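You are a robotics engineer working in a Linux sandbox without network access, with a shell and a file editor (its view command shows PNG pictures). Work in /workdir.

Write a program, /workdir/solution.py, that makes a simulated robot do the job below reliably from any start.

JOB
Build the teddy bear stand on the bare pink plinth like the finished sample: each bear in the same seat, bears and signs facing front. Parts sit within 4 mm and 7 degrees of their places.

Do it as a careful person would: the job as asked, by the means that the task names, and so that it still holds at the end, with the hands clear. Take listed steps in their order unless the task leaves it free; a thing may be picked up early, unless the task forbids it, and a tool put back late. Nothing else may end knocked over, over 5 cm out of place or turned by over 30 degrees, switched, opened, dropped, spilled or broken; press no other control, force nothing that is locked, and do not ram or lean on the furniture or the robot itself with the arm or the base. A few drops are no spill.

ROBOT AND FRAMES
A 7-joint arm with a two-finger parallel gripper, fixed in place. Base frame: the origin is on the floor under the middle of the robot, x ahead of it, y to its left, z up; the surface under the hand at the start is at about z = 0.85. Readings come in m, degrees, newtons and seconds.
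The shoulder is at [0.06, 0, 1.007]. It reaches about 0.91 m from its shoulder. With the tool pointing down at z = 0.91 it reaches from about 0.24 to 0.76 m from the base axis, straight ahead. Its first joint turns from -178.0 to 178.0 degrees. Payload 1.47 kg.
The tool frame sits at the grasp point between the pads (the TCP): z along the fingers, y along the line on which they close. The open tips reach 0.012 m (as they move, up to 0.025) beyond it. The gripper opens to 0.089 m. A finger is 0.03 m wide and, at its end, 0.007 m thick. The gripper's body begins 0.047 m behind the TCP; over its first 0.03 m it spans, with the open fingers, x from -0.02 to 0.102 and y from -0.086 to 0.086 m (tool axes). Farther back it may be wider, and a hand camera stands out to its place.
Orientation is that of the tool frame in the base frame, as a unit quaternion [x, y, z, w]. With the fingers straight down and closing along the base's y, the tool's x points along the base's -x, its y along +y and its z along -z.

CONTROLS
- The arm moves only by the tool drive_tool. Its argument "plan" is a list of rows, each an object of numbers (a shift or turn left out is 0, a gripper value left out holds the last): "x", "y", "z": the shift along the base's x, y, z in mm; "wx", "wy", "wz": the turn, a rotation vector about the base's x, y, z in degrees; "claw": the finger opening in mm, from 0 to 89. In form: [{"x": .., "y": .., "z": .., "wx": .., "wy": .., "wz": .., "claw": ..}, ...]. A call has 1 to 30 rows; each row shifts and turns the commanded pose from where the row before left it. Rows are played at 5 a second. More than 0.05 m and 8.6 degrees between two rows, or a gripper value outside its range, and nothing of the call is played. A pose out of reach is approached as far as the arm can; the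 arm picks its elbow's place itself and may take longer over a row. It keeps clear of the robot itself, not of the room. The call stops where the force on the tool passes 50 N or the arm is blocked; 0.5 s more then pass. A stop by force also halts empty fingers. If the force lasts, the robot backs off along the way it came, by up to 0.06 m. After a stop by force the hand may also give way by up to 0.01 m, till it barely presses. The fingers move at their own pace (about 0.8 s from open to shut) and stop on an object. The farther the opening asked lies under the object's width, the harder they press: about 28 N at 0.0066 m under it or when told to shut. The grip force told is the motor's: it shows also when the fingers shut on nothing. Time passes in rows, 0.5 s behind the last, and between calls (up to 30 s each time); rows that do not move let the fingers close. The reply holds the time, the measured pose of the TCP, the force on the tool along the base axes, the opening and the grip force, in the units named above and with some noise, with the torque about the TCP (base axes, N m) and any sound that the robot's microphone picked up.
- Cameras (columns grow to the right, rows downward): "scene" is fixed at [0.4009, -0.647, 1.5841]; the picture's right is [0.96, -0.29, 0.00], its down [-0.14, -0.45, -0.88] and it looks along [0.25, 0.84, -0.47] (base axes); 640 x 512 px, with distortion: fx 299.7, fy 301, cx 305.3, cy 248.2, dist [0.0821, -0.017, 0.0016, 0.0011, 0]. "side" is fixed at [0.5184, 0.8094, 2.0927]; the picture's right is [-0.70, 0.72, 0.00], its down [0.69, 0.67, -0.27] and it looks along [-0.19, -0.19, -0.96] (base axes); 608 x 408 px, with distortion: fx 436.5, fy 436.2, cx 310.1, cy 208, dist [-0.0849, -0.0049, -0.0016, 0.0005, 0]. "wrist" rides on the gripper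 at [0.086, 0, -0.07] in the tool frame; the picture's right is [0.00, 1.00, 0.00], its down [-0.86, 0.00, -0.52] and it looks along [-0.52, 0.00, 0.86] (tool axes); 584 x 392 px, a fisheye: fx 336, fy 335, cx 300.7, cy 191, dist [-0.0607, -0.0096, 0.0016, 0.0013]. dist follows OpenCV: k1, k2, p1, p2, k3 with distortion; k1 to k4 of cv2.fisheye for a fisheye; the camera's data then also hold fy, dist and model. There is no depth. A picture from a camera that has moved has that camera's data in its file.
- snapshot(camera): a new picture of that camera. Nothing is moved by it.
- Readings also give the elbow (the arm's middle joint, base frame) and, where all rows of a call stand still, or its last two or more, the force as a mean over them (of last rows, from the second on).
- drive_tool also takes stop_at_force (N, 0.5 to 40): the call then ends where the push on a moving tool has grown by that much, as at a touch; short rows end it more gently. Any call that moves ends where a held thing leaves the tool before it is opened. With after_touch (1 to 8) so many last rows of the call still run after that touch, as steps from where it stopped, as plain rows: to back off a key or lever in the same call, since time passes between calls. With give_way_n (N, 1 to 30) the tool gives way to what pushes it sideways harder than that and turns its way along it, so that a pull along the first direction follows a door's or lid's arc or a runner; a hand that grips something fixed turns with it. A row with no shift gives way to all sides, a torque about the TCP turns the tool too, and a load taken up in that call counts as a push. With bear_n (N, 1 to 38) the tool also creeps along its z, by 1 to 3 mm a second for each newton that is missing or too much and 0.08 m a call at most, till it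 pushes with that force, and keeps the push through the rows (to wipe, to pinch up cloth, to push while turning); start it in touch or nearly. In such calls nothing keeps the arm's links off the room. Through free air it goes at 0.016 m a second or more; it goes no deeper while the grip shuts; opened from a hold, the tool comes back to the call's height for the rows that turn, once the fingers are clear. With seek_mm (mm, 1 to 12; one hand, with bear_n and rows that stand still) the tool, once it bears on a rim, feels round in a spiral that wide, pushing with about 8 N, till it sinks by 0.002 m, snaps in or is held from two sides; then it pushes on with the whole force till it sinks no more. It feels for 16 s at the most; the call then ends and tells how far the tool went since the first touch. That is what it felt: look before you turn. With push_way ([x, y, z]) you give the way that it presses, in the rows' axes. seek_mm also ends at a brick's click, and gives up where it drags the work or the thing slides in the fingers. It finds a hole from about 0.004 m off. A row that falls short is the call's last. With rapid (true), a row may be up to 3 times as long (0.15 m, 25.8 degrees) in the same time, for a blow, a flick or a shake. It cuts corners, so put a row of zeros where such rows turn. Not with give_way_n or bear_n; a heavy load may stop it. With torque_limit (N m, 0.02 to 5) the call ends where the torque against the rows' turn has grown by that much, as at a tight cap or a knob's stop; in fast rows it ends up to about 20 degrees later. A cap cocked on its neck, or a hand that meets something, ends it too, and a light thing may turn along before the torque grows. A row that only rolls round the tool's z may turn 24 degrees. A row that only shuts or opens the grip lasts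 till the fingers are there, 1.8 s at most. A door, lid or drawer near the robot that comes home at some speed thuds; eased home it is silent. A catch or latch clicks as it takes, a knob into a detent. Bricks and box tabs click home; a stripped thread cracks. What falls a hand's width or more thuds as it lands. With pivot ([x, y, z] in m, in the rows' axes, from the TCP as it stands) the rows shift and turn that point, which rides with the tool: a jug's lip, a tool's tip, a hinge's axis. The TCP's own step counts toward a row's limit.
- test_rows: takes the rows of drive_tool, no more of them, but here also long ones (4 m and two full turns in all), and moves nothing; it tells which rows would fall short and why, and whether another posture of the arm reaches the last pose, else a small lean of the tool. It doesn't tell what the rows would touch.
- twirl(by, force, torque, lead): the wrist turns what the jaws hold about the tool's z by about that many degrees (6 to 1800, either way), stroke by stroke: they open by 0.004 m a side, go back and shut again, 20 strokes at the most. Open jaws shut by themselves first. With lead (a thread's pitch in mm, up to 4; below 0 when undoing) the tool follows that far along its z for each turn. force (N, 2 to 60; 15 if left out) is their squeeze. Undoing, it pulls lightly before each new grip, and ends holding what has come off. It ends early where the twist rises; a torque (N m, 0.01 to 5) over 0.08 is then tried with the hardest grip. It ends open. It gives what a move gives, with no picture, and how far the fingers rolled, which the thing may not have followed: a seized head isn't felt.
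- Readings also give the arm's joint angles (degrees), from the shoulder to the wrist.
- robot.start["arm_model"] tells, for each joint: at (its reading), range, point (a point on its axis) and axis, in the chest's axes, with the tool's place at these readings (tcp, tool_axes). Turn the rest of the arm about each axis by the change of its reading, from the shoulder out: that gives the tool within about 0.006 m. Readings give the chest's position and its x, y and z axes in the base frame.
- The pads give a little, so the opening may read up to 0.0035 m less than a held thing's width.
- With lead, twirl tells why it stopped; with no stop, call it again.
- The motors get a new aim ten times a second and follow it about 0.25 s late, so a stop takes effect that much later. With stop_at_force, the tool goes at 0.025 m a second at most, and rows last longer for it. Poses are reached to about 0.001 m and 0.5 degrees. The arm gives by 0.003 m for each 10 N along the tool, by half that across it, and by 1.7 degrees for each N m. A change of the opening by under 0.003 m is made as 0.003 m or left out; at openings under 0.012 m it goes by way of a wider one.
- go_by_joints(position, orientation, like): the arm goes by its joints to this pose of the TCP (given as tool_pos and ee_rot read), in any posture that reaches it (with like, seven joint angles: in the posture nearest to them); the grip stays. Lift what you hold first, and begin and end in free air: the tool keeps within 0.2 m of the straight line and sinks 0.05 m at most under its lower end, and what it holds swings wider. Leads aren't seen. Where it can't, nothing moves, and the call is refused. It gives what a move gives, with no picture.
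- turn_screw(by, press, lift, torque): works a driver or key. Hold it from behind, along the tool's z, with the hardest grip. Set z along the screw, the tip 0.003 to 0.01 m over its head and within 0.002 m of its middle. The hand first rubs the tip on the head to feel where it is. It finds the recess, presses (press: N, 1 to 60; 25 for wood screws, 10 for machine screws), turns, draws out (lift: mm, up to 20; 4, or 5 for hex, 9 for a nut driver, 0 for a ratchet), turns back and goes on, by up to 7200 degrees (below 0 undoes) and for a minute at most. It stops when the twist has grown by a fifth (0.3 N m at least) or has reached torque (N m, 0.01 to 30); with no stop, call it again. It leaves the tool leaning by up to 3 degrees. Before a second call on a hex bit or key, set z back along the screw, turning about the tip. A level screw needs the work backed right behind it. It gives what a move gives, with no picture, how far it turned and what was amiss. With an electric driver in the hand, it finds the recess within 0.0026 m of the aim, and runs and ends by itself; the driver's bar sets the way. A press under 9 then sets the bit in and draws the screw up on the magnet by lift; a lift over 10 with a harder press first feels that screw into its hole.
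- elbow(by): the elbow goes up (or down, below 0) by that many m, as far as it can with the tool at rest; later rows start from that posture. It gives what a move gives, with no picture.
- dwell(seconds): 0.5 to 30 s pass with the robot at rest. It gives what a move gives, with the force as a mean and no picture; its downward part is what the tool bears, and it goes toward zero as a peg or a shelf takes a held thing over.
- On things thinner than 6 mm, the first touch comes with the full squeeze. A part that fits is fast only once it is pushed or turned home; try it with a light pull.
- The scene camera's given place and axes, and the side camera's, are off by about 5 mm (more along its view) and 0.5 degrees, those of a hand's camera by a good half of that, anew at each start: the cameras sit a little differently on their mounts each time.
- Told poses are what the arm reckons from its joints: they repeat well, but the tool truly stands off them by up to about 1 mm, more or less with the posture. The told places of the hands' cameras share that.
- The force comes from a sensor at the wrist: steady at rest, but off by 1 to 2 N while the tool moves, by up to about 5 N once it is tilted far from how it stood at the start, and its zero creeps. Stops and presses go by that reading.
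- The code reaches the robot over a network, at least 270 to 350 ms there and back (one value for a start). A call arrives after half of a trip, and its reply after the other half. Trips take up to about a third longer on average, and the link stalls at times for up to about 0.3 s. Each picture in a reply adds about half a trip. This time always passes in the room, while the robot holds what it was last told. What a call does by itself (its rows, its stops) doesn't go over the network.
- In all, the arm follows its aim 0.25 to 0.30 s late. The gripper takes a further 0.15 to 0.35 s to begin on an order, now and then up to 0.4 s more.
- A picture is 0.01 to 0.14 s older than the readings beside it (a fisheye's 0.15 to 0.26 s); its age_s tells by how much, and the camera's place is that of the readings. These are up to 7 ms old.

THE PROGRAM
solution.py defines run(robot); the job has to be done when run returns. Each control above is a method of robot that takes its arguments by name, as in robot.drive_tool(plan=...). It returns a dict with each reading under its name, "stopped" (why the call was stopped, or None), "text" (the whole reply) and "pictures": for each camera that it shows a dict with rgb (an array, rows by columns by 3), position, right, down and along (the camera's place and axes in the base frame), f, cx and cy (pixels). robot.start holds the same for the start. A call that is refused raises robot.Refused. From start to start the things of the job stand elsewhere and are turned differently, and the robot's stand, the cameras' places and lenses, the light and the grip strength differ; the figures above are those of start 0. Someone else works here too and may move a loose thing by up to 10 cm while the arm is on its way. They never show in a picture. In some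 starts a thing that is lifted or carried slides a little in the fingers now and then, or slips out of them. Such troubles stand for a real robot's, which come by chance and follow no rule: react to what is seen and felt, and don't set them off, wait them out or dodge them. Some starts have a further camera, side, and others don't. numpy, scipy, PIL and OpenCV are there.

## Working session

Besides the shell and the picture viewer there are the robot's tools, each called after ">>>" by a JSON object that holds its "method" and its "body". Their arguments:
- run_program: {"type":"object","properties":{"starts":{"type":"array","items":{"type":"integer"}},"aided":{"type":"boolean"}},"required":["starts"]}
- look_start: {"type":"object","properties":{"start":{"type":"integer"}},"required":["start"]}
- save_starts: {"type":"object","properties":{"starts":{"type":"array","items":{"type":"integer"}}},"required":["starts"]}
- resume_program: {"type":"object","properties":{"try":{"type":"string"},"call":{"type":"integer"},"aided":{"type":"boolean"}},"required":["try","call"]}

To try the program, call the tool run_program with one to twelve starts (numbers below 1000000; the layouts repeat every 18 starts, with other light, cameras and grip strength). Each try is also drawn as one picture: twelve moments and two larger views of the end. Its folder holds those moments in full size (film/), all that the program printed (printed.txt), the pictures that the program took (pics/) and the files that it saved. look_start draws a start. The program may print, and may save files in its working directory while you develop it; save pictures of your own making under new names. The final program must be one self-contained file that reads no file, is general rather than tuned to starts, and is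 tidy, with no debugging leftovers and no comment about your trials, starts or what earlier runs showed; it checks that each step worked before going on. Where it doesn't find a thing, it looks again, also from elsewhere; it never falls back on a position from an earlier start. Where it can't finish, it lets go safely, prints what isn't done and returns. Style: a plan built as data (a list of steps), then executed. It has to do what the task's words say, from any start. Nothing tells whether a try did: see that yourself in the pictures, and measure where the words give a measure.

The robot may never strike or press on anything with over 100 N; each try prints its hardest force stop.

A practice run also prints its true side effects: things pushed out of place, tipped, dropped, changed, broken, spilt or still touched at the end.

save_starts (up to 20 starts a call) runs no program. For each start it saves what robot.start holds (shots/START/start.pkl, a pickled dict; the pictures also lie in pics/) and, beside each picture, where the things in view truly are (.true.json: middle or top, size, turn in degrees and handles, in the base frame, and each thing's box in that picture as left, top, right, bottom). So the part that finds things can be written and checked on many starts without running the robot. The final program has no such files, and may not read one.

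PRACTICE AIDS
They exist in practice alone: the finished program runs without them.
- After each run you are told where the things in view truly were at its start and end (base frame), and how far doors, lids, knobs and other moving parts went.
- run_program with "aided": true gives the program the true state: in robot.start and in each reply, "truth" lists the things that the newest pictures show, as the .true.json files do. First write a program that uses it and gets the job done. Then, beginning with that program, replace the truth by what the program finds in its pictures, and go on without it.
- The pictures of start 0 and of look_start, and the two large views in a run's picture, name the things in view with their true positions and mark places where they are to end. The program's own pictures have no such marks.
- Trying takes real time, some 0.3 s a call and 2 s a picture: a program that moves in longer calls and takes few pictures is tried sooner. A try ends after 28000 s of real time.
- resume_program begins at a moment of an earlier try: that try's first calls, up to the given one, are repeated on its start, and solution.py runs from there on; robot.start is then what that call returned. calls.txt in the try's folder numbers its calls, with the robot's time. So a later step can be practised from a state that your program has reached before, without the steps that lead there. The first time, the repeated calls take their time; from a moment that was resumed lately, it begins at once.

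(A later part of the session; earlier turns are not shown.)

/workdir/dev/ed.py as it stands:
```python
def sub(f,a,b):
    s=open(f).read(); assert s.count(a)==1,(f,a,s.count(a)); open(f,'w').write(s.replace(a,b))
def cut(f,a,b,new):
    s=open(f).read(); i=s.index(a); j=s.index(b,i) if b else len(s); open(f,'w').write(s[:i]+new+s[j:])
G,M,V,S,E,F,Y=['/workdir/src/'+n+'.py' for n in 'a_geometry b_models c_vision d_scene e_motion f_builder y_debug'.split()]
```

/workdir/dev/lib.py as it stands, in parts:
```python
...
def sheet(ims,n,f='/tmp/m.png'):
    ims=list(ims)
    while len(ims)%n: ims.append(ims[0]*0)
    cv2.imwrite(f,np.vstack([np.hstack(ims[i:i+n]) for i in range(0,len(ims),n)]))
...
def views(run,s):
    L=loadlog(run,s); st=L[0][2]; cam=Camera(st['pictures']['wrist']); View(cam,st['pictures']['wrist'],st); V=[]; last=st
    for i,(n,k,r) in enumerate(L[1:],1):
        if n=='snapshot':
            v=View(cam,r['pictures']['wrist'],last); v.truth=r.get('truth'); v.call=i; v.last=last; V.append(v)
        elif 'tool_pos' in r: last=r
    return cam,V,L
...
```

```bash
cd /workdir && sed -n 360,700p src/f_builder.py
```

```text
def make_plan(seated, posted):
    """The steps from the ground up, given the sample's bears seat by seat and its signs socket by socket."""
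    def frame_step(name, **order):
        return Step(name, FRAME[name][1], **order)
    middle_tier = ('long step', *seated[3:5])
    return [
        frame_step('left post'),
        frame_step('right post'),
        frame_step('long step', needs=('left post', 'right post')),
        *(Step(bear, seat, after=('long step',)) for bear, seat in zip(seated[:3], SEATS[:3])),
        *(Step(bear, seat, needs=('long step',), after=seated[:3]) for bear, seat in zip(seated[3:5], SEATS[3:5])),
        frame_step('tall post', after=middle_tier),
        frame_step('square step', needs=('tall post',), after=middle_tier),
        *(Step(sign, socket) for sign, socket in zip(posted, SIGN_SOCKETS)),
        Step(seated[5], SEATS[5], needs=('square step',)),
    ]


class Builder(Lookout):
    """Works through the plan."""
    TRIES = 12  # for each step
    ROOMY = [(6 * MM, False), (3 * MM, False), (3 * MM, True)]  # room round the hand, and whether any grip will do
    TIGHT = [(0.5 * MM, False), (0.5 * MM, True)]
    CLOSE, HOME = (2.8 * MM, 5), (4 * MM, 7)  # how far a part may be seen off its place: loose, and felt to go home
    HOPS = [radius * MM * euler(z=angle)[0] for radius, count in ((0, 3), (0.9, 5), (1.8, 8), (2.8, 10))
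            for angle in np.arange(count) * 360 / count]  # where to try a part that meets the rim of its hole

    def __init__(self, robot):
        super().__init__(robot)
        self.plan, self.tries = [], collections.Counter()
        self.stuck = None  # the step for which other parts are being moved aside
        self.taken = collections.defaultdict(list)  # for each part, the tool's poses in which it was to be taken

    # ---- one part

    def pick(self, thing, grip):
        take = thing.pose @ grip.pose
        opening, _ = self.room(thing).spread(grip, [take, backed(take, 0.025)])
        self.fly(self.above(backed(take, APPROACH)))
        view = self.look()
        if view.shows(thing.middle) and not self.check(thing, [view]):
            raise Trouble(f'the {thing.name} is not where it was')
        self.go(backed(thing.pose @ grip.pose, APPROACH), claw=opening)
        if not self.check(thing, [self.look()]) or gap(thing.pose @ grip.pose, take)[1] > 12:
            raise Trouble(f'the {thing.name} is not as it was')
        take = thing.pose @ grip.pose
        self.move([backed(take, APPROACH - 0.005)])
        self.move([take], step=0.005, stop_at_force=8)
        if not self.check(thing, [self.look()]) or np.greater(gap(thing.pose @ grip.pose, take), (4 * MM, 8)).any():
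            raise Trouble(f'the {thing.name} has moved')
        self.move([thing.pose @ grip.pose], step=0.005, stop_at_force=8)
        self.claw(0)
        print('    grip', self.reading['opening'], round(grip.width, 4), self.reading['grasp_force'], self.reading['ft_force'])  #D
        if abs(self.reading['opening'] - grip.width) > (5 if upright(thing.pose) else 9) * MM or self.reading['opening'] < MM:
            self.claw(opening)
            raise Trouble(f'the fingers did not close on the {thing.name} as they should')
        self.held = Hold(thing, grip, thing.pose, inv(grip.pose), inv(grip.pose))
        thing.lose(thing.pose)
        self.move([shifted(self.tool, thing.kind.lift if upright(thing.last) else 6 * MM * UP)], step=0.012)
        self.check_grip()

    def hover(self, pose):
        """Carries the held part to over this pose, high enough for one that has slid down; gives a picture from there."""
        low = shifted(pose, self.held.thing.kind.lift) @ inv(self.held.pose)
        high = shifted(low, 0.02 * UP)
        self.go(high if self.arm.reaches(high) and self.room().clearance(self.body(), [high]) > 3 * MM else low)
        self.check_grip()
        view = self.look()
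        self.check_held(view)
        return view

    def line_up(self, place, height):
        """Brings the held part to this height over its place, guided by the camera; gives the tool's pose for it."""
        held, plinth = self.held, self.scene.plinth
        skew = min(1, 0.5 * MM / held.thing.kind.bulk.half[0, 0] / DEG) if held.thing.kind.sunk else 2
        for looks in range(5):
            part, goal = self.tool @ held.pose, shifted(plinth.pose @ place, height * UP)
            distance, angle = gap(part, goal)
            tool = goal @ inv(held.pose) if angle > skew else shifted(self.tool, (goal - part)[:3, 3])
            if (np.greater(gap(held.pose, inv(held.grip.pose)), (4 * MM, 4)).any()
                    and self.room().room_for(held.grip, [shifted(tool, -height * UP), tool]) < 0.5 * MM):
                raise Trouble(f'the {held.thing.name} has slid too far in the fingers')
            if looks == 4 or (looks and distance < 2.5 * MM and angle < skew):
                return shifted(self.tool, (goal - part)[:3, 3])
            if distance > 2.5 * MM or angle > skew:
                self.move([shifted(tool, max(0, part[2, 3] - goal[2, 3]) * UP), tool], step=0.01)
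            view = self.look()
            self.check_held(view)
            self.check_plinth([view])

    def lower(self, over, height, force):
        """Lowers the held part from this pose till it is borne; gives how much higher that is than expected."""
        self.follow([over, shifted(over, -(height + 8 * MM) * UP)], step=0.003, stop_at_force=force)
        high = self.tool[2, 3] - over[2, 3] + height
        print('    seated', round(high / MM, 1), self.reading['ft_force'])  #D
        self.check_grip()
        if not self.reading['stopped'] and high < -7 * MM:
            raise Trouble(f'nothing bears the {self.held.thing.name}')
        return high

    def put(self, place):
        """Sets the held part at this place on the plinth."""
        thing, plinth = self.held.thing, self.scene.plinth
        sunk = thing.kind.sunk
        if not self.check_plinth([self.hover(plinth.pose @ place)]):
            self.refind_plinth(self.look_at(plinth.middle, [(0.4, 0, 0)]) or [self.look()])
            self.hover(plinth.pose @ place)
        self.line_up(place, sunk + HOVER)
        height = sunk + 3 * MM
        for aside in self.HOPS if sunk else self.HOPS[:2]:
            high = self.lower(shifted(self.line_up(place, height), aside), height, 6 if sunk else 4)
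            if high < max(sunk / 2, 5 * MM):
                self.let_go(plinth.pose @ place)
                return
            self.move([shifted(self.tool, max(height - high, 3 * MM) * UP)])
        raise Trouble(f'the {thing.name} did not go home')

    def set_down(self, pose):
        """Sets the held part at this pose on the table or in the holder."""
        lift = self.held.thing.kind.lift
        self.hover(pose)
        self.move([shifted(pose, lift) @ inv(self.held.pose)], step=0.012)
        self.check_held(self.look())
        over = shifted(pose, lift) @ inv(self.held.pose)
        for aside in self.HOPS[:8]:
            self.move([over], step=0.012)
            if self.lower(shifted(over, aside), lift[2], 4) < 8 * MM:
                self.let_go(pose)
                return
        raise Trouble(f'something is under the {self.held.thing.name}')

    def let_go(self, pose):
        """Leaves the held part where it is borne, and checks that it stands at this pose."""
        thing, ways = self.held.thing, [shifted(self.tool, 0.045 * UP), backed(self.tool, 0.045)]
        self.claw(self.room().spread(self.held.grip, [self.tool, ways[0]])[0])
        self.held, thing.pose = None, pose
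        rooms = [self.room().clearance(self.body(), self.arm.sweep(self.tool, away)) for away in ways]
        back = self.tool[2, 2] > -np.cos(45 * DEG) and rooms[1] > rooms[0] - MM and self.arm.reaches(ways[1])
        self.move([ways[int(back)]], step=0.02)
        if not self.check(thing, [self.look()]):
            raise Trouble(f'the {thing.name} is not seen where it was put')

    def do(self, move):
        self.taken[move.thing.name].append(move.thing.pose @ move.grip.pose)
        self.pick(move.thing, move.grip)
        self.leave(move.place)

    def leave(self, pose):
        if self.scene.on_plinth(pose[:3, 3]) and upright(pose):
            self.put(inv(self.scene.plinth.pose) @ pose)
        else:
            self.set_down(pose)

    def parking(self):
        """A place for the held part: where it came from, else the nearest that is free."""
        room, kind, part = self.room(), self.held.thing.kind, self.tool @ self.held.pose
        places = [place for lie in [np.eye(4), kind.rest_like(part)] for place in room.free_places(kind, lie)]
        places.sort(key=lambda place: np.dot(gap(place, part), [500, 1]))
        for place in [self.held.origin] * (not self.scene.on_plinth(self.held.origin[:3, 3])) + places:
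            if room.room_for(self.held.grip, [place @ inv(self.held.pose)]) > MM:
                return place
        raise Trouble('there is no free place')

    def free_hand(self):
        """Sets down whatever the fingers still hold, and takes the hand up."""
        if self.held:
            self.claw(0)
        if self.holding():
            with contextlib.suppress(Trouble):
                self.move([shifted(self.tool, self.held.thing.kind.lift)], step=0.012)
                self.set_down(self.parking())
        if self.holding():
            self.follow([shifted(self.tool, (TABLE - self.tool[2, 3]) * UP)], step=0.004, stop_at_force=4)
            self.claw(min(self.reading['opening'] + 0.012, 0.089))
        if self.held:
            self.held.thing.lose(self.tool @ self.held.pose)
            self.held = None
        self.follow([shifted(self.tool, 0.03 * UP)], step=0.012)
        self.rise()
        self.claw(0.089)

    # ---- what comes next

    def in_place(self, step):
        thing = self.scene.parts[step.part]
        limits, places = self.HOME if thing.kind.sunk else self.CLOSE, thing.kind.alike(self.scene.plinth.pose @ step.place)
        return thing.pose is not None and any(np.less(gap(thing.pose, place), limits).all() for place in places)

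    def bearers(self):
        """The parts that are known to be in place because they bear others that are."""
        names = set()
        for step in reversed(self.plan):
            if step.part in names or self.in_place(step):
                names.update(step.needs)
        return names

    def open_steps(self):
        return [step for step in self.plan if step.part not in self.bearers() and not self.in_place(step)]

    def given_up(self):
        return {name for name, count in self.tries.items() if count >= self.TRIES}

    def ready(self, step):
        """Whether what bears the part is in place, and nothing else lies where it is to go."""
        waiting = {other.part for other in self.open_steps()}
        place = self.scene.parts[step.part].kind.bulk.at(self.scene.plinth.pose @ step.place)
        others = [self.scene.parts[name] for name in waiting - {step.part}]
        return waiting.isdisjoint(step.needs) and all(
            place.distance(apply(other.pose, other.kind.skin)).min() > 0 for other in others if other.pose is not None)

    def due(self, patient):
        """The steps that may come next, in the plan's order."""
        steps = {step.part: step for step in self.open_steps() if step.part not in self.given_up()}
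        return [step for step in steps.values() if self.ready(step) and not (patient and steps.keys() & step.after)]

    def astray(self):
        """The steps whose parts are on the plinth but not in their places."""
        names = {thing.name for thing in self.scene.others() if self.scene.on_plinth(thing.middle)} - self.given_up()
        return [step for step in self.open_steps() if step.part in names]

    def stations(self, step, room):
        """Where the part may go next, and on from there: its place, upright somewhere else, somewhere as it lies."""
        thing, place = self.scene.parts[step.part], self.scene.plinth.pose @ step.place
        kind, ready = thing.kind, self.ready(step)
        if ready and (upright(thing.pose) or kind.lettered):
            yield kind.alike(place), []
        standing = kind.alike(place, 4) * ready if kind.lettered else room.free_places(kind, np.eye(4))
        yield standing, kind.alike(place) if ready and upright(thing.pose) else []
        if standing and kind.holds and not upright(thing.pose):
            yield room.free_places(kind, kind.rest_like(thing.pose)), standing

    def move_for(self, step, least, anyhow, without=()):
        """A move with this much room round the hand that takes the part to its place or nearer to that; or None."""
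        thing = self.scene.parts[step.part]
        if thing.pose is None:
            self.tries[step.part] += 3
            self.search(thing, [])
        if thing.pose is None or (anyhow and (upright(thing.pose) or not thing.kind.holds)):
            return None
        room, kind = self.room(thing, *without), thing.kind
        ways = [grip for grip in (kind.makeshifts if anyhow else kind.grips_at)(thing.pose)
                if room.room_to_take(kind, grip, thing.pose) > least]
        for places, goals in self.stations(step, room) if ways else ():
            if places and not (anyhow and upright(places[0])):
                if move := room.choose(thing, ways, places, goals, least, self.taken[step.part]):
                    return move
        print('    no grip', thing.name, least, anyhow, len(ways))  #D
        return None

    def first_move(self, steps, levels, without=()):
        """The first move for any of the steps, level by level."""
        moves = (self.move_for(step, *level, without) for level, step in itertools.product(levels, steps))
        return next(filter(None, moves), None)

    def blockers(self, step):
        """As few other parts as have to go for there to be a move for this step; none if that would not help."""
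        thing, fixed = self.scene.parts[step.part], self.bearers() | {step.part, *step.needs}

        def distance(part):
            return min(np.linalg.norm(part.middle - end) for end in (thing.middle, (self.scene.plinth.pose @ step.place)[:3, 3]))
        parts = [part for name, part in self.scene.parts.items()
                 if name not in fixed and part.pose is not None and upright(part.pose) and distance(part) < 0.25]
        if not self.first_move([step], self.ROOMY[1:], parts):
            return []
        for part in sorted(parts, key=distance, reverse=True):
            fewer = [other for other in parts if other is not part]
            parts = fewer if self.first_move([step], self.ROOMY[1:], fewer) else parts
        return parts

    def make_room(self, steps):
        """A move that sets a part aside which is in the way of one of the steps; or None."""
        for step in (step for step in steps if self.scene.parts[step.part].pose is not None):
            for part in self.blockers(step):
                room, kind = self.room(part), part.kind
                places = [part.first] if kind.lettered else room.free_places(kind, np.eye(4))
                places = [place for place in places if place is not None and gap(place, part.pose)[0] > 0.08]
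                if move := room.choose(part, kind.grips, places, [], 2 * MM, self.taken[part.name]):
                    self.stuck = step
                    self.tries[step.part] += 1
                    self.tries[part.name] -= 1
                    print('make room for', step.part)  #D
                    return move
        return None

    def next_move(self):
        """The first due move with room to spare; failing that with less, out of order, or one that makes room."""
        astray, due = self.astray(), self.due(patient=False)
        stuck = [step for step in astray + due if step is self.stuck][:1]
        return (self.first_move(astray, self.ROOMY + self.TIGHT) or self.first_move(stuck, self.ROOMY) or self.make_room(stuck)
                or self.first_move(self.due(patient=True), self.ROOMY) or self.first_move(due, self.ROOMY[1:] + self.TIGHT)
                or self.make_room(astray + due))

    # ---- the whole

    def work(self):
        """Makes the moves that can be made; after any trouble it looks at how things stand."""
        while move := self.next_move():
            print(move.thing.name, self.reading['clock'])  #D
            self.tries[move.thing.name] += 1
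            try:
                self.do(move)
            except (Trouble, self.robot.Refused) as trouble:
                print(f'{move.thing.name}: {trouble}')
                self.free_hand()
                self.audit(move.thing.middle, self.bearers() | self.given_up())

    def run(self):
        try:
            self.plan = make_plan(*self.take_stock())
            for _ in range(4):
                self.work()
                print('final look', self.reading['clock'])  #D
                for step in self.due(patient=False):
                    self.audit(self.scene.parts[step.part].middle, self.bearers() | self.given_up())
                self.audit(self.scene.plinth.middle + 0.06 * UP, self.bearers() | self.given_up())
                if not self.due(patient=False) and not self.astray():
                    break
        except (Trouble, self.robot.Refused) as trouble:
            print(f'Stopped: {trouble}')
            self.free_hand()
        missing = [step.part for step in self.open_steps()] if self.plan else list(self.scene.parts)
        print(f'Not in place: {", ".join(missing)}.' if missing else 'The stand is built.')


def run(robot):
    return debug_run(robot)  #D
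    Builder(robot).run()
```

```bash
cd /workdir && ls && ls dev && cat dev/score.py dev/ev.sh dev/f.sh dev/d.sh && sed -n 1,200p dev/lib.py
```

```text
dev
pics
runs
shots
solution.py
src
start0
base.py
bearfit.py
bias.py
cam0.py
col.py
col2.py
d.sh
drops.py
dry.py
e1.py
e2.py
e3.py
e4.py
e5.py
ed.py
ev.sh
f.sh
fall.py
fall.sh
lay.py
lib.py
make.py
mk.sh
mont.py
partfit.py
replay.py
score.py
stats.py
stock.py
t1.py
t10.py
t11.py
t2.py
t3.py
t4.py
t5.py
t6.py
t7.py
t8.py
t9.py
v1.py
import pickle,glob,sys,re,numpy as np
PL={'short post':[(-85,3.5,45),(85,3.5,45)],'long step':[(0,3.5,77)],'tall post':[(0,65.5,72.5)],'square step':[(0,65.5,132)],'sale sign':[(100,71.5,95)],'heart sign':[(-100,71.5,88.5)],
 'pocket bear':[(0,-60,63),(-80,-60,63),(80,-60,63),(-38,3.5,120),(38,3.5,120),(0,65.5,175)]}
SY={'short post':90,'tall post':90,'square step':90,'long step':180}
for d in sorted(glob.glob(f'/workdir/runs/{int(sys.argv[1]):03d}_start*'),key=lambda d:int(d.split('start')[1])):
    L=pickle.load(open(d+'/log.pkl','rb')); S=[r['truth'] for n,k,r in L if n=='snapshot' and r.get('truth')][-3:]
    txt=open(d+'/debug.txt').read(); out=[]
    if S:
        T=[t for s in S[::-1] for t in s]; P=[t for t in T if 'plinth' in t['name']]
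        if P:
            P=P[0]; a=np.radians(P['yaw']); R=np.array([[np.cos(a),-np.sin(a),0],[np.sin(a),np.cos(a),0],[0,0,1]]); worst=[0,0]
            for n,ps in PL.items():
                for p in ps:
                    g=R@p+np.r_[P['centre'][:2],.85]*1000; ts=[t for t in T if t['name']==n]
                    if not ts: out.append(n+' unseen'); continue
                    t=min(ts,key=lambda t:np.linalg.norm(np.array(t['centre'])*1000-g)); e=np.linalg.norm(np.array(t['centre'])*1000-g); sy=SY.get(n,360)
                    y=max(abs((t['yaw']-P['yaw']+sy/2)%sy-sy/2),t['tilt']); worst=np.maximum(worst,[e,y])
                    if e>2.5 or y>3: out.append(f'{n}{p[:2]} {e:.1f}mm {y:.0f}deg')
            out.insert(0,f'worst {worst[0]:.1f}mm {worst[1]:.0f}deg')
    ev=[l.strip()[:110] for l in txt.split('\n') if re.search(r'^[a-z ]+: |SLID|heard|found|refused|again|Error|Not in|stopped: (?!stopped in row \d+: the force on the tool cha)',l)]
    hops=len(re.findall('seated',txt)); pl=[float(x) for x in re.findall(r'    plinth (0\.\d+|0|1\.0) \[',txt)]
    print(d.split('/')[-1],'|',' '.join(out),'| seated',hops,'plinth min',min(pl,default=None),'clock',L[-2][2].get('clock') or L[-1][2].get('clock'))
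    for e in ev[:int(sys.argv[2]) if len(sys.argv)>2 else 12]: print('     ',e)
#!/bin/bash
# ev.sh run start : the events only
f=$(ls /workdir/runs/$(printf %03d $1)_start$2/debug.txt)
awk '/^\s*\[pic/{n=$2; next} /^    grip [a-z]/{g=$0; sub(/.*\] lean/,"lean",g); next} /^[a-z]+ [a-z]+ [0-9.]+$/{print n"|"$0, g; next} /^[a-z ]+: |INJECT|found|SLID|heard|Not in|Stopped/{print n"|"$0}' $f | sed -e 's/  *\]/]/g;s/\[  */[/g;s/TRUE off/T/;s/  */ /g;s/; the commanded.*//' | cut -c1-130
f(){ sh /workdir/dev/d.sh $1 $2 | grep -v "^[0-9|]*[a-z]* [a-z]* \[" | awk -F"|" -v a=$3 -v b=$4 '$1~/^[0-9]+$/{n=$1} n>=a&&n<=b' | sed "s/ yaw/ y/;s/ tilt/ t/;s/  */ /g" | cut -c1-125; }; f "$@"
#!/bin/bash
# d.sh run start : debug from the first step on
f=$(ls /workdir/runs/$(printf %03d $1)_start$2/debug.txt)
awk '/^[a-z]+ [a-z]+ [0-9.]+$/{p=1} p' $f | sed -e 's/  *\]/]/g;s/\[  */[/g;s/TRUE off/T/;s/^  *//' | awk '/^\[pic/{printf "%s|",$2; next} /stopped: stopped in row [0-9]*: the force on the tool cha/{next} {print}' | cut -c1-150 | grep -v '^File\|^self\.\|^ *[~^]*$' | grep -v '^route 0.[01]\|^plinth 0.[6-9]'
import pickle,glob,time,sys
exec(''.join(open(f).read() for f in sorted(glob.glob('/workdir/src/[a-y]_*.py'))))
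np.set_printoptions(precision=3,suppress=True,linewidth=170)
def alltruth(L):
    out=[]
    for r in L:
        for t in r.get('truth') or []:
            if not any(o['name']==t['name'] and np.linalg.norm(np.array(o['centre'])-t['centre'])<0.004 for o in out): out.append(t)
    return out
def TP(t): return frame(euler(z=t['yaw']),(t['centre'][0],t['centre'][1],t['foot_top_z'][0]))
def toolof(r): return frame(Rotation.from_quat(r['ee_rot']).as_matrix(),r['tool_pos'])
def load(run,s,first=()):
    L=pickle.load(open(f'/workdir/runs/{run}_start{s}/log.pkl','rb')); st=pickle.load(open(f'/workdir/shots/{s%18}/start.pkl','rb'))
    cam=Camera(st['pictures']['wrist']); View(cam,st['pictures']['wrist'],st)
    V=[View(cam,r['pictures']['wrist'],r['last']) for r in L]
    for v,r in zip(V,L): v.tag=r['tag']; v.truth=r.get('truth')
    return cam,V,alltruth(L)
def yawof(p): return np.degrees(np.arctan2(p[1,0],p[0,0]))
def err(p,t,sym=360): 
    q=TP(t); return np.r_[(p[:3,3]-q[:3,3])*1000,(yawof(p)-yawof(q)+sym/2)%sym-sym/2].round(1)
def draw(v,shs,box=None,z=2,mask=False):
    im=v.rgb[:,:,::-1].copy(); x0,y0,x1,y1=box or (0,0,584,392)
    if mask: im[cv2.morphologyEx(v.open.astype(np.uint8),cv2.MORPH_GRADIENT,np.ones((2,2)))>0]=(255,255,0)
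    im=cv2.resize(im[y0:y1,x0:x1],None,fx=z,fy=z,interpolation=cv2.INTER_CUBIC)
    for sh in shs:
        for p in (v.contour(sh)[1]-[x0,y0]+0.5)*z-0.5: cv2.circle(im,(int(p[0]*16),int(p[1]*16)),14,(0,255,0),-1,cv2.LINE_AA,4)
    return im
def crop(v,sh,r=60,z=3):
    c=v.project(sh.centre.mean(0)).astype(int); c=np.clip(c,r,[584-r,392-r]); return draw(v,[sh],(c[0]-r,c[1]-r,c[0]+r,c[1]+r),z)
def sheet(ims,n,f='/tmp/m.png'):
    ims=list(ims)
    while len(ims)%n: ims.append(ims[0]*0)
    cv2.imwrite(f,np.vstack([np.hstack(ims[i:i+n]) for i in range(0,len(ims),n)]))
def loadlog(run,s):
    L=pickle.load(open(glob.glob(f'/workdir/runs/{int(run):03d}_start{s}/log.pkl')[0],'rb'))
    for n,k,r in L:
        for p in (r.get('pictures') or {}).values():
            if p['rgb'].ndim<3: p['rgb']=cv2.imdecode(p['rgb'],1)
    return L
def views(run,s):
    L=loadlog(run,s); st=L[0][2]; cam=Camera(st['pictures']['wrist']); View(cam,st['pictures']['wrist'],st); V=[]; last=st
    for i,(n,k,r) in enumerate(L[1:],1):
        if n=='snapshot':
            v=View(cam,r['pictures']['wrist'],last); v.truth=r.get('truth'); v.call=i; v.last=last; V.append(v)
        elif 'tool_pos' in r: last=r
    return cam,V,L
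def calib(cam,V,s):
    T=json.load(open(f'/workdir/shots/{s%18}/pics/000_side.true.json'))['things']; t=[t for t in T if 'plinth' in t['name']][0]
    return fit(PLINTH.shape,TP(t),V[1:4],reaches=(10,6,4,3,2,2),mount=True)
import json
def pics(V,ix,n=4,z=.7): sheet([cv2.putText(cv2.resize(V[i].rgb[:,:,::-1],None,fx=z,fy=z),str(i),(5,20),0,.7,(0,255,255),2) for i in ix],n)
def scene_of(run,s,i):
    x=pickle.load(open(f'/workdir/runs/{int(run):03d}_start{s}/states.pkl','rb'))[i]; L=pickle.load(open(f'/workdir/runs/{int(run):03d}_start{s}/log.pkl','rb'))
    sc=Scene()
    for t in sc.things: t.pose,t.last=x['poses'][t.name]
    sc.clutter,sc.bare=x['clutter'],x['bare']; return sc,Arm(L[0][2]),x
def topmap(sc,f='/tmp/m.png',extra=(),k=700):
    im=np.full((int(1.25*k),int(1.35*k),3),255,np.uint8); P=lambda p:(int((p[0]+.35)*k),int((1.0-p[1])*k))
    for p in sc.bare: cv2.circle(im,P(p),1,(200,255,200),-1)
    for p in sc.clutter[np.argsort(sc.clutter[:,2])]: cv2.circle(im,P(p),3,tuple(int(c) for c in cv2.applyColorMap(np.uint8([[min(255,(p[2]-TABLE)*900)]]),cv2.COLORMAP_JET)[0,0]),-1)
    for t in sc.others():
        for p in apply(t.pose,t.kind.skin): cv2.circle(im,P(p),1,(0,0,0),-1)
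        cv2.putText(im,t.name,P(t.middle),0,.4,(0,0,255))
    for p in extra: cv2.circle(im,P(p),2,(255,0,255),-1)
    cv2.circle(im,P((.06,0)),5,(0,0,0),-1); cv2.imwrite(f,im); return im
LAY={s:(25 if s in (0,3,5,7,12) else 26) for s in range(17)}
def truth0(s):
    out=[]
    for f in glob.glob(f'/workdir/shots/{s}/pics/*.true.json'):
        for t in json.load(open(f))['things']:
            if not any(o['name']==t['name'] and np.linalg.norm(np.array(o['centre'])-t['centre'])<0.004 for o in out): out.append(t)
    return out
```

```bash
cd /workdir && python dev/score.py 32 6 2>&1 | cut -c1-220 | head -70
```

```text
032_start1 | worst 1.4mm 1deg | seated 14 plinth min 0.67 clock 819.9
      yellow bear: the yellow bear is not as it was
      found yellow bear 0.54 0.58 TRUE off [ 0.8 -0.9 -0.5] yaw -0.5 tilt 0
      sale sign: the held thing left the tool
      found sale sign 0.32 0.73 TRUE off [-0.2 -0.3  0.3] yaw -1.0 tilt 0
      [call 396 ['heard: thud']]
      brown bear: the held thing left the tool
032_start2 | worst 91.4mm 27deg short post(85, 3.5) 2.4mm 4deg long step(0, 3.5) 66.9mm 27deg pocket bear(-38, 3.5) 90.3mm 0deg pocket bear(38, 3.5) 91.4mm 0deg | seated 12 plinth min 0.59 clock 1925.1
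      long step: the held thing left the tool
      found long step 0.76 0.94 TRUE off [-0.8  0.6 -0.5] yaw -0.2 tilt 24
      long step: stopped in row 12: the force on the tool changed by as much as was asked; the commanded pose now li
      long step: the long step is not seen where it was put
      Not in place: right post, long step, pink bear, white bear.
032_start3 | worst 79.3mm 1deg pocket bear(80, -60) 79.3mm 0deg | seated 12 plinth min 0.66 clock 1441.3
      heart sign: the held thing left the tool
      found heart sign 0.35 0.67 TRUE off [-0.8 -0.7  0.9] yaw 0.4 tilt 0
      yellow bear: the yellow bear is not as it was
      found yellow bear 0.59 0.61 TRUE off [ 0.7  0.8 -1.6] yaw -0.4 tilt 0
      [call 280 ['heard: thud']]
      [call 281 ['heard: thud, thud']]
032_start5 | worst 91.3mm 1deg pocket bear(0, 65.5) 91.3mm 0deg | seated 39 plinth min 0.64 clock 1141.5
      held2 0.17 0.58 | 0.28 0.97 SLID [-2.  -0.1 -0.4] [-0.1 -8.3  0.1] TRUE off [  2.8  -3.9 -19.7] yaw 0.2 tilt 0
      left post: the left post did not go home
      long step: the held thing left the tool
      found long step 0.73 0.71 TRUE off [0.3 0.1 0.5] yaw -0.3 tilt 8
      [call 537 ['heard: thud']]
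      brown bear: the held thing left the tool
032_start8 | worst 1.7mm 180deg long step(0, 3.5) 0.8mm 180deg | seated 13 plinth min 0.61 clock 1338.8
      long step: the held thing left the tool
      found long step 0.68 0.97 TRUE off [ 0.9 -0.9 -0.6] yaw 0.1 tilt 180
      white bear: the held thing left the tool
      found white bear 0.25 0.54 TRUE off [ 0.8 -0.4 -0.9] yaw -0.1 tilt 0
      white bear: the white bear is not where it was
032_start9 | worst 1.7mm 1deg | seated 15 plinth min 0.6 clock 892.7
      [call 83 ['heard: thud']]
      left post: the held thing left the tool
      found left post 0.54 0.56 TRUE off [-2.5 -1.9 -0.1] yaw 4.4 tilt 0
      red bear: the held thing left the tool
      found red bear 0.47 0.45 TRUE off [ 0.6  1.  -0.3] yaw 0.1 tilt 98
      red bear: the red bear is not seen where it was put
032_start10 | worst 286.9mm 1deg long step(0, 3.5) 286.9mm 1deg pocket bear(-38, 3.5) 91.8mm 0deg pocket bear(38, 3.5) 91.8mm 0deg | seated 17 plinth min 0.57 clock 1304.8
      [call 127 ['heard: thud']]
      right post: the held thing left the tool
      refused [0.238 0.197 1.279] [ 48. -75.   0. 142.   0.  54.  -0.] [54.8, 18.2, -3.0, 33.0, -11.7, 125.3, 67.0]
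      refused [0.238 0.197 1.279] [ 48. -75.   0. 142.   0.  54.  -0.] [48.2, -11.2, -1.1, 93.5, -0.1, 97.6, 0.1]
      found right post 0.3 0.8 TRUE off [-0.8 -2.2 -4.7] yaw 24.7 tilt 90
      found sale sign 0.28 0.61 TRUE off [-0.3 -1.7 -0.4] yaw 0.1 tilt 0
032_start15 | worst 1.6mm 2deg | seated 15 plinth min 0.69 clock 973.3
      sale sign: the held thing left the tool
      found sale sign 0.29 0.63 TRUE off [-1.3  1.9  0.5] yaw -0.6 tilt 0
      red bear: the red bear has moved
      found red bear 0.35 0.63 TRUE off [-0.3  0.9 -0.7] yaw -0.6 tilt 0
      [call 334 ['heard: thud, thud']]
      pink bear: the held thing left the tool
```

```bash
cd /workdir && sh dev/ev.sh 32 3 | tail -22; echo; sh dev/ev.sh 32 5; echo; sh dev/ev.sh 32 8 | head -20; ls runs/032_start8 runs/032_start8/film
```

```text
45|heart sign: the held thing left the tool
48| found heart sign 0.35 0.67 T [-0.8 -0.7 0.9] yaw 0.4 tilt 0
48|right post 302.2 lean [16, 16] w 0.02 roll [9, -87] [0.448 0.344 0.858] True
55|long step 338.8 lean [16, 16] w 0.058 roll [-126, -99] [0.387 0.404 0.922] True
63|yellow bear 379.2 lean [8, 8] w 0.0423 roll [22, -6] [0.343 0.359 0.877] True
65|yellow bear: the yellow bear is not as it was
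68| found yellow bear 0.59 0.61 T [0.7 0.8 -1.6] yaw -0.4 tilt 0
68|yellow bear 408.7 lean [8, 8] w 0.0423 roll [8, -6] [0.343 0.359 0.877] True
75|red bear 451.9 lean [8, 8] w 0.0423 roll [0, -16] [0.286 0.415 0.877] True
82|purple bear 493.6 lean [8, 8] w 0.0423 roll [18, 4] [0.4 0.303 0.877] True
85|INJECT drop purple bear 16 25
85| [call 280 ['heard: thud']]
85| [call 281 ['heard: thud, thud']]
85|purple bear: the held thing left the tool
112|heart sign 751.3 lean [0, 0] w 0.004 roll [-117, -104] [0.363 0.523 0.859] True
167|pink bear 1207.1 lean [8, 8] w 0.0423 roll [29, -10] [0.361 0.431 0.934] True
174|white bear 1273.1 lean [8, 8] w 0.0423 roll [40, -1] [0.414 0.378 0.934] True
181|tall post 1310.1 lean [16, 16] w 0.02 roll [-38, -5] [0.43 0.448 0.859] True
188|square step 1348.0 lean [8, 8] w 0.058 roll [-45, -5] [0.431 0.447 0.977] True
195|brown bear 1389.2 lean [8, 8] w 0.0423 roll [55, -5] [0.431 0.448 0.989] True
202|final look 1426.8 lean [8, 8] w 0.0423 roll [55, -5] [0.431 0.448 0.989] True
205|Not in place: purple bear.

27|right post 168.7 lean [16, 16] w 0.02 roll [42, -13] [0.334 0.364 0.858] True
34|sale sign 209.2 lean [-24, -24] w 0.004 roll [-129, -100] [0.396 0.395 0.858] True
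41|left post 251.5 lean [40, 40] w 0.02 roll [34, 59] [0.226 0.495 0.858] True
47| held2 0.17 0.58 | 0.28 0.97 SLID [-2. -0.1 -0.4] [-0.1 -8.3 0.1] T [2.8 -3.9 -19.7] yaw 0.2 tilt 0
76|left post: the left post did not go home
82|left post 453.7 lean [24, 24] w 0.02 roll [2, -32] [0.226 0.494 0.858] True
89|long step 489.5 lean [0, 0] w 0.058 roll [54, 67] [0.28 0.429 0.922] True
92|INJECT drop long step 7 19
92|long step: the held thing left the tool
95| found long step 0.73 0.71 T [0.3 0.1 0.5] yaw -0.3 tilt 8
95|long step 541.8 lean [9, 16] w 0.058 roll [57, 67] [0.28 0.429 0.922] True
108|yellow bear 592.8 lean [8, 8] w 0.0423 roll [25, -26] [0.232 0.389 0.876] True
115|red bear 631.9 lean [8, 8] w 0.0423 roll [32, 145] [0.18 0.45 0.877] True
122|purple bear 678.1 lean [0, 0] w 0.0423 roll [-14, -16] [0.284 0.328 0.876] True
129|pink bear 719.5 lean [8, 8] w 0.0423 roll [15, -27] [0.256 0.459 0.933] True
136|white bear 759.1 lean [8, 8] w 0.0423 roll [29, -19] [0.304 0.4 0.933] True
143|tall post 795.2 lean [8, 8] w 0.02 roll [-40, -21] [0.327 0.468 0.858] True
150|square step 832.8 lean [8, 8] w 0.058 roll [-21, -21] [0.328 0.468 0.976] True
157|heart sign 877.0 lean [8, 8] w 0.004 roll [56, 61] [0.268 0.549 0.858] True
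164|brown bear 913.1 lean [8, 8] w 0.0423 roll [47, -20] [0.329 0.468 0.988] True
167|INJECT drop brown bear 27 30
167| [call 537 ['heard: thud']]
167|brown bear: the held thing left the tool
170| found brown bear 0.63 0.56 T [-0.4 0.6 0.3] yaw -0.2 tilt 97
170|final look 970.6 lean [8, 8] w 0.0423 roll [47, -20] [0.329 0.468 0.988] True
176|final look 1015.1 lean [8, 8] w 0.0423 roll [47, -20] [0.329 0.468 0.988] True
182|final look 1056.8 lean [8, 8] w 0.0423 roll [47, -20] [0.329 0.468 0.988] True
188|final look 1100.4 lean [8, 8] w 0.0423 roll [47, -20] [0.329 0.468 0.988] True
194|Not in place: brown bear.

16|left post 85.9 lean [16, 16] w 0.02 roll [5, -7] [0.353 0.405 0.857] True
23|right post 122.0 lean [8, 8] w 0.02 roll [69, 12] [0.477 0.289 0.858] True
30|long step 159.2 lean [24, 24] w 0.058 roll [-128, -88] [0.414 0.347 0.921] True
33|INJECT drop long step 14 22
33|long step: the held thing left the tool
36| found long step 0.68 0.97 T [0.9 -0.9 -0.6] yaw 0.1 tilt 180
36|long step 213.9 lean [16, 16] w 0.058 roll [70, 96] [0.414 0.347 0.921] True
46|yellow bear 256.6 lean [8, 8] w 0.0423 roll [7, 3] [0.373 0.301 0.876] True
53|red bear 293.6 lean [16, 16] w 0.0423 roll [54, -8] [0.313 0.356 0.876] True
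60|purple bear 332.2 lean [8, 8] w 0.0423 roll [19, 13] [0.43 0.246 0.876] True
67|pink bear 368.4 lean [8, 8] w 0.0423 roll [56, -2] [0.387 0.373 0.933] True
74|white bear 404.1 lean [8, 8] w 0.0423 roll [47, 7] [0.443 0.321 0.933] True
77|INJECT drop white bear 14 16
77|white bear: the held thing left the tool
149|sale sign 978.4 lean [0, 0] w 0.004 roll [66, 102] [0.535 0.328 0.858] True
168| found white bear 0.25 0.54 T [0.8 -0.4 -0.9] yaw -0.1 tilt 0
168|white bear 1118.1 lean [8, 8] w 0.0423 roll [7, 7] [0.443 0.321 0.932] True
169|white bear: the white bear is not where it was
172|white bear 1144.1 lean [32, 32] w 0.0423 roll [7, 7] [0.443 0.321 0.932] True
179|tall post 1176.3 lean [8, 8] w 0.02 roll [-21, 2] [0.457 0.392 0.857] True
runs/032_start8:
calls.txt
debug.txt
film
film.png
log.pkl
pics
printed.txt
solution.py
states.pkl

runs/032_start8/film:
00_0s.png
01_35s.png
02_92s.png
03_133s.png
04_190s.png
05_267s.png
06_378s.png
07_545s.png
08_813s.png
09_984s.png
10_1151s.png
11_1339s.png
```

```bash
cd /workdir && export OMP_NUM_THREADS=1 OPENBLAS_NUM_THREADS=1 && sh dev/f.sh 32 5 41 52; sh dev/f.sh 32 5 167 176; cat > /tmp/a.py <<'E'
exec(open('/workdir/dev/lib.py').read())
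cam,V,L=views(32,8); a=[V[i].rgb[:,:,::-1] for i in (31,35,38,45)]
cam,V,L=views(32,5); a+=[V[i].rgb[:,:,::-1] for i in (43,45,46,169)]
sheet([cv2.resize(x,None,fx=.8,fy=.8) for x in a],4)
E
python /tmp/a.py
```

```text
41|check sale sign 0.6 0.93 moved 0.3 mm 0.3 deg T [0.4 1. 0.1] y -0.1 t 0
grip left post 1.63 [0.0089 0.0103] lean [40, 40] w 0.02 roll [34, 59] [0.226 0.495 0.858] True
left post 251.5
42|check left post 0.38 0.73 moved 0.1 mm 0.1 deg T [0.2 -0.1 0.1] y 1.0 t 0
43|check left post 0.48 0.64 moved 0.7 mm 0.8 deg T [0.6 -0.7 0.1] y 0.2 t 0
44|check left post 0.52 0.76 moved 0.3 mm 0.2 deg T [0.6 -0.5 0.1] y 0.4 t 0
grip 0.02 0.02 28.3 [0.2, -0.2, -0.2]
45|held1 0.19 0.58 | 0.29 0.97 [pic 46 call 144]
held2 0.25 0.97 | 0.27 0.61 [-3. -0.1 -0.1] [0. -0.1 0.] T [2.7 -2.5 -21.2] y 0.4 t 0
47|held1 0.20 0.58 | 0.31 0.97 [pic 48 call 149]
held2 0.17 0.58 | 0.28 0.97 SLID [-2. -0.1 -0.4] [-0.1 -8.3 0.1] T [2.8 -3.9 -19.7] y 0.2 t 0
49|held1 0.33 0.97 | 0.33 0.97 [-2.1 -0.1 -0.4] [-0.1 -8.3 0.1] T [2.7 -3.9 -0.7] y -0.2 t 8
50|held1 0.33 0.97 | 0.33 0.96 [-2.2 -0.1 -0.4] [-0.1 -8.3 0.1] T [2.8 -3.4 -0.5] y -0.2 t 8
seated 16.8 [0.5, -0.4, 0.5]
51|held1 0.35 0.96 | 0.34 0.97 [-2.2 -0.1 -0.4] [-0.1 -8.3 0.1] T [2.9 -3.5 -0.5] y -0.2 t 8
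seated 17.2 [0.4, -0.6, 0.4]
52|held1 0.31 0.97 | 0.31 0.97 [-2.2 -0.1 -0.4] [-0.1 -8.3 0.1] T [3.5 -3.8 -1.1] y -0.2 t 8
seated 16.8 [0.2, -0.5, 0.3]
167|check brown bear 0.74 0.82 moved 0.4 mm 0.2 deg T [0.5 0.1 -0.3] y -0.1 t 0
grip 0.0431 0.0423 28.4 [0.6, -0.6, -0.1]
INJECT drop brown bear 27 30
[call 537 ['heard: thud']]
brown bear: the held thing left the tool
168|169|170|check square step 0.33 0.83 moved 0.6 mm 0.1 deg T [-0. -0.5 -0.2] y -0.4 t 0
check sale sign 0.15 0.51 moved 1.3 mm 0.3 deg T [0.4 0.6 -0.2] y 0.1 t 0
check heart sign 0.2 0.69 moved 0.9 mm 0.2 deg T [-0.3 -0.3 0.5] y 0.5 t 0
check pink bear 0.5 0.53 moved 1.1 mm 0.2 deg T [0.9 0.1 -0.6] y 0.2 t 0
check white bear 0.17 0.47 moved 0.5 mm 0.3 deg T [0.7 0.5 -0.5] y 0.3 t 0
found brown bear 0.63 0.56 T [-0.4 0.6 0.3] y -0.2 t 97
no grip brown bear 0.006 False 0
no grip brown bear 0.003 False 0
no grip brown bear 0.003 True 0
no grip brown bear 0.003 False 0
no grip brown bear 0.003 True 0
no grip brown bear 0.0005 False 0
no grip brown bear 0.0005 True 0
no grip brown bear 0.003 False 0
no grip brown bear 0.003 True 0
final look 970.6
171|172|173|check brown bear 0.55 0.61 moved 1.3 mm 0.7 deg T [0.1 -0.2 -1.] y 0.2 t 97
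174|175|176|plinth 0.73 [-0.4 0.6 0.1] 0.05
check square step 0.41 0.78 moved 1.0 mm 0.1 deg T [0. -0.5 0.4] y -0.2 t 0
check sale sign 0.27 0.54 moved 1.4 mm 0.2 deg T [0.8 0.2 0.] y -0.1 t 0
check heart sign 0.38 0.55 moved 0.8 mm 0.6 deg T [-0.3 -0.3 0.5] y -0.1 t 0
check red bear 0.4 0.47 moved 0.5 mm 0.1 deg T [0.6 0.4 -0.7] y 0.3 t 0
check yellow bear 0.46 0.51 moved 0.3 mm 0.1 deg T [0.5 0.1 -0.6] y -0.1 t 0
check purple bear 0.56 0.65 moved 0.6 mm 0.8 deg T [0.7 0.3 -0.6] y 1.0 t 0
check pink bear 0.51 0.5 moved 0.9 mm 0.5 deg T [0.8 -0.1 -0.4] y -0.3 t 0
check white bear 0.22 0.56 moved 1.0 mm 0.7 deg T [0.6 0.3 -0.2] y 1.0 t 0
no grip brown bear 0.006 False 0
no grip brown bear 0.003 False 0
no grip brown bear 0.003 True 0
no grip brown bear 0.003 False 0
no grip brown bear 0.003 True 0
no grip brown bear 0.0005 False 0
no grip brown bear 0.0005 True 0
no grip brown bear 0.003 False 0
no grip brown bear 0.003 True 0
final look 1015.1
```

View /tmp/m.png

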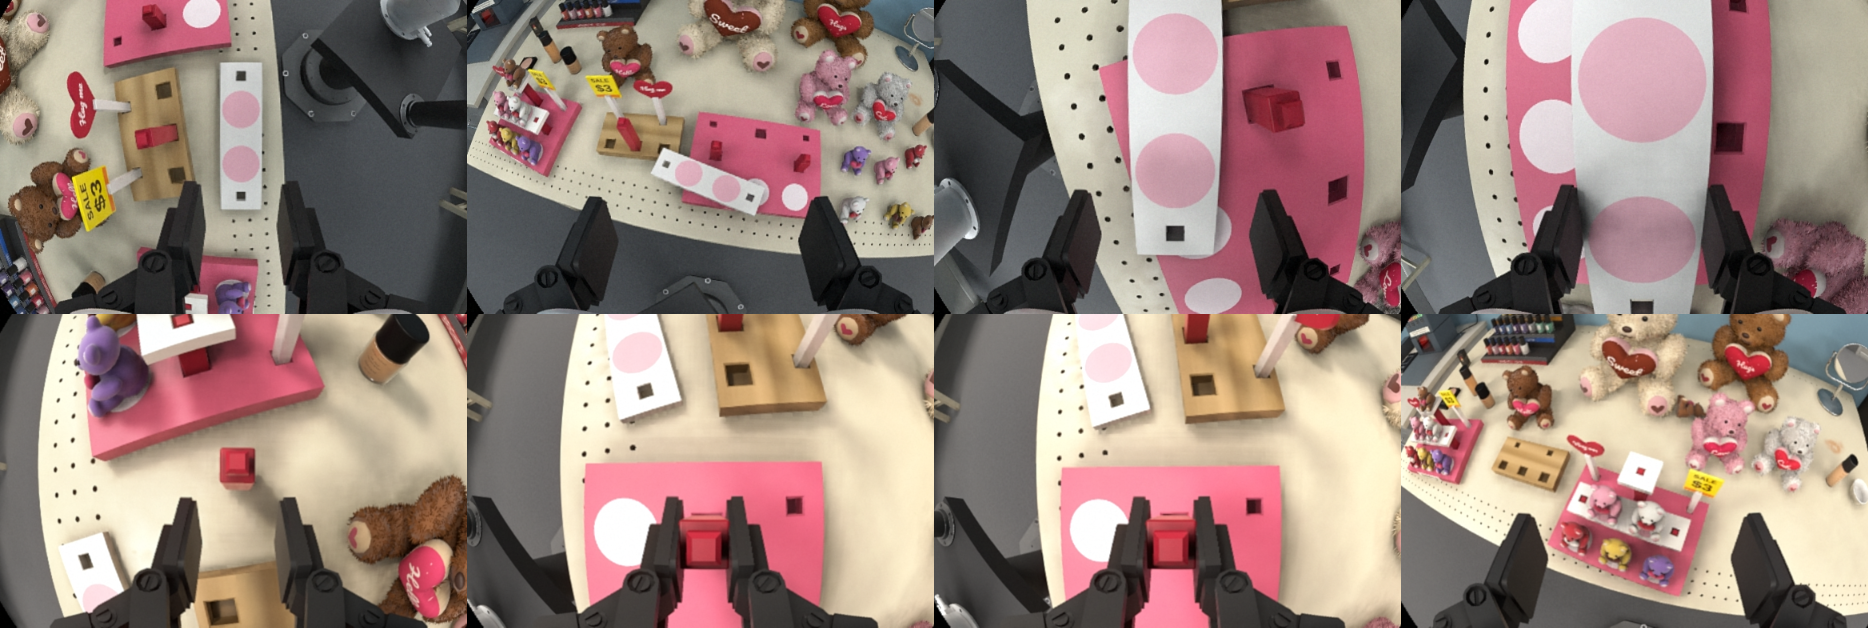

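```bash
cd /workdir && ls -lt /tmp/*.py | head -20; cat dev/replay.py | head -40; cat dev/stats.py; ls runs | wc -l; du -sh runs
```

```text
-rw-r--r-- 1 agent agent  230 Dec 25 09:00 /tmp/a.py
-rw-r--r-- 1 agent agent 1395 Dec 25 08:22 /tmp/e.py
-rw-r--r-- 1 agent agent  127 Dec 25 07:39 /tmp/p.py
-rw-r--r-- 1 agent agent  451 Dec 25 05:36 /tmp/t.py
-rw-r--r-- 1 agent agent 1075 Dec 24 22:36 /tmp/v.py
-rw-r--r-- 1 agent agent 1232 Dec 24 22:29 /tmp/h.py
# replay.py RUN START... : runs the present src on the logged replies and saves the scene at each do()
exec(open('/workdir/dev/lib.py').read())
import io
class Done(BaseException): pass
class Fake:
    class Refused(Exception): pass
    def __init__(s,L): s.L,s.i,s.start=L,0,L[0][2]
    def off(s,*a): return ''
    def __getattr__(s,name):
        def call(**kw):
            if s.i+1>=len(s.L): raise Done
            if s.L[s.i+1][0]!=name:
                if name=='go_by_joints': raise s.Refused()
                raise Done
            s.i+=1; return s.L[s.i][2]
        return call
def state(b,step,call):
    return dict(step=step.part,call=call,poses={t.name:(t.pose,t.last) for t in b.scene.things},clutter=b.scene.clutter,bare=b.scene.bare,mount=b.camera.mount,tool=b.tool,plan=[(p.part,p.place,p.needs) for p in b.plan])
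run=int(sys.argv[1])
for s in map(int,sys.argv[2:]):
    L=loadlog(run,s); f=Fake(L); S=[]
    class B(Builder):
        def do(b,step): S.append(state(b,step,f.i)); super().do(step)
    try:
        with contextlib.redirect_stdout(io.StringIO()): B(f).run()
    except Done: pass
    print(s,f.i,len(L),[x['step'] for x in S]); pickle.dump(S,open(f'/workdir/runs/{run:03d}_start{s}/states.pkl','wb'))
import glob,re,sys,collections,numpy as np
D=collections.defaultdict(list)
for f in sorted(glob.glob('/workdir/runs/0*/debug.txt')):
    if int(f.split('/')[-2][:3])<int(sys.argv[1]): continue
    n=0
    for l in open(f):
        m=re.match(r'.*\[pic (\d+)',l)
        if m: n=m[1]
        m=re.match(r'\s+(check|found) (\w+) (\w+) (\S+) (\S+) .*TRUE off \[(.*)\] yaw (\S+) tilt (\S+)',l)
        if m:
            e=np.linalg.norm([float(x) for x in m[6].split()]); k=m[2]+' '+m[3] if m[3] in('step','sign') or m[2] in('white','tall') else m[3]
            good=e<4 and (abs(float(m[7]))<6 or float(m[8])>30)
            D[k,good].append((float(m[4]),float(m[5]),round(e),f.split('/')[-2].replace('_start','/'),n,m[1]))
for (k,g),v in sorted(D.items()):
    a=np.array([x[:2] for x in v])
    if g: print(k,'GOOD',len(v),'colour',np.percentile(a[:,0],[0,1,5,50]).round(2),'outline',np.percentile(a[:,1],[0,1,5,50]).round(2))
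    else: print(k,'bad',len(v),[x for x in sorted(v,key=lambda x:-x[1]-x[0]/2)[:7] if x[1]>.3])
96
7.6G	runs
```

```bash
cd /workdir && cat /tmp/e.py; ls -d runs/0{25,26,27,28,29,30,31,32}_* | tr '\n' ' '; ls runs/0{25,26,27,28,29,30,31,32}_*/states.pkl | wc -l; grep -c SLID runs/0{25,26,27,28,29,30,31,32}_*/debug.txt | grep -v ':0' | tr '\n' ' '
```

```text
exec(open('/workdir/dev/ed.py').read())
sub(M,"SEATS = [spot(0, -60, 26), spot(-80, -60, 26), spot(80, -60, 26), spot(-38, 3.5, 83), spot(38, 3.5, 83), spot(0, 65.5, 138)]",
"SEATS = [spot(0, -59.4, 26), spot(-80, -59.4, 26), spot(80, -59.4, 26),\n         spot(-38, 4.1, 83), spot(38, 4.1, 83), spot(0, 66.1, 138)]")
sub(F,'''        return self.held is not None and self.reading['opening'] > max(self.held.grip.width / 2, 1.5 * MM)
''','''        return self.held is not None and self.reading['opening'] > 1.5 * MM

    def check_grip(self):
        if not self.holding() or self.reading['opening'] < self.held.grip.width / 2:
            raise Trouble(f'the {self.held.thing.name} has slipped')
''')
sub(F,'''        if not self.holding():
            raise Trouble(f'the {self.held.thing.name} slipped out')
''','''        self.check_grip()
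''')
sub(F,'''6 * MM * UP)], step=0.012)

''','''6 * MM * UP)], step=0.012)
        self.check_grip()

''')
sub(F,'''else low)
        view = self.look()
''','''else low)
        self.check_grip()
        view = self.look()
''')
sub(F,'''        """Sets down whatever the fingers still hold, and takes the hand up."""
''','''        """Sets down whatever the fingers still hold, and takes the hand up."""
        if self.held:
            self.claw(0)
''')
sub(Y,"b.held.grip = Grip(b.held.grip.pose, 1, 0); raise","b.robot.dwell(seconds=1); raise")
runs/025_start0 runs/025_start12 runs/025_start3 runs/025_start5 runs/025_start7 runs/025_start8 runs/026_start1 runs/026_start10 runs/026_start11 runs/026_start13 runs/026_start14 runs/026_start15 runs/026_start16 runs/026_start2 runs/026_start4 runs/026_start6 runs/026_start8 runs/026_start9 runs/027_start0 runs/027_start12 runs/027_start3 runs/027_start5 runs/027_start7 runs/027_start8 runs/028_start10 runs/028_start13 runs/028_start14 runs/028_start4 runs/028_start6 runs/028_start9 runs/029_start19 runs/029_start20 runs/029_start29 runs/029_start33 runs/029_start34 runs/029_start35 runs/030_start19 runs/030_start20 runs/030_start29 runs/030_start33 runs/030_start34 runs/030_start35 runs/031_start0 runs/031_start12 runs/031_start29 runs/031_start33 runs/031_start34 runs/031_start4 runs/031_start6 runs/031_start7 runs/032_start1 runs/032_start10 runs/032_start15 runs/032_start2 runs/032_start3 runs/032_start5 runs/032_start8 runs/032_start9 51
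runs/025_start7/debug.txt:5 runs/025_start8/debug.txt:1 runs/027_start0/debug.txt:1 runs/027_start12/debug.txt:1 runs/027_start7/debug.txt:1 runs/028_start10/debug.txt:6 runs/028_start4/debug.txt:1 runs/028_start6/debug.txt:1 runs/030_start20/debug.txt:2 runs/030_start29/debug.txt:1 runs/030_start33/debug.txt:2 runs/030_start34/debug.txt:4 runs/031_start12/debug.txt:2 runs/031_start33/debug.txt:2 runs/031_start4/debug.txt:1 runs/031_start6/debug.txt:1 runs/031_start7/debug.txt:1 runs/032_start1/debug.txt:1 runs/032_start10/debug.txt:2 runs/032_start5/debug.txt:1 ls: cannot access 'runs/029_*/states.pkl': No such file or directory
```

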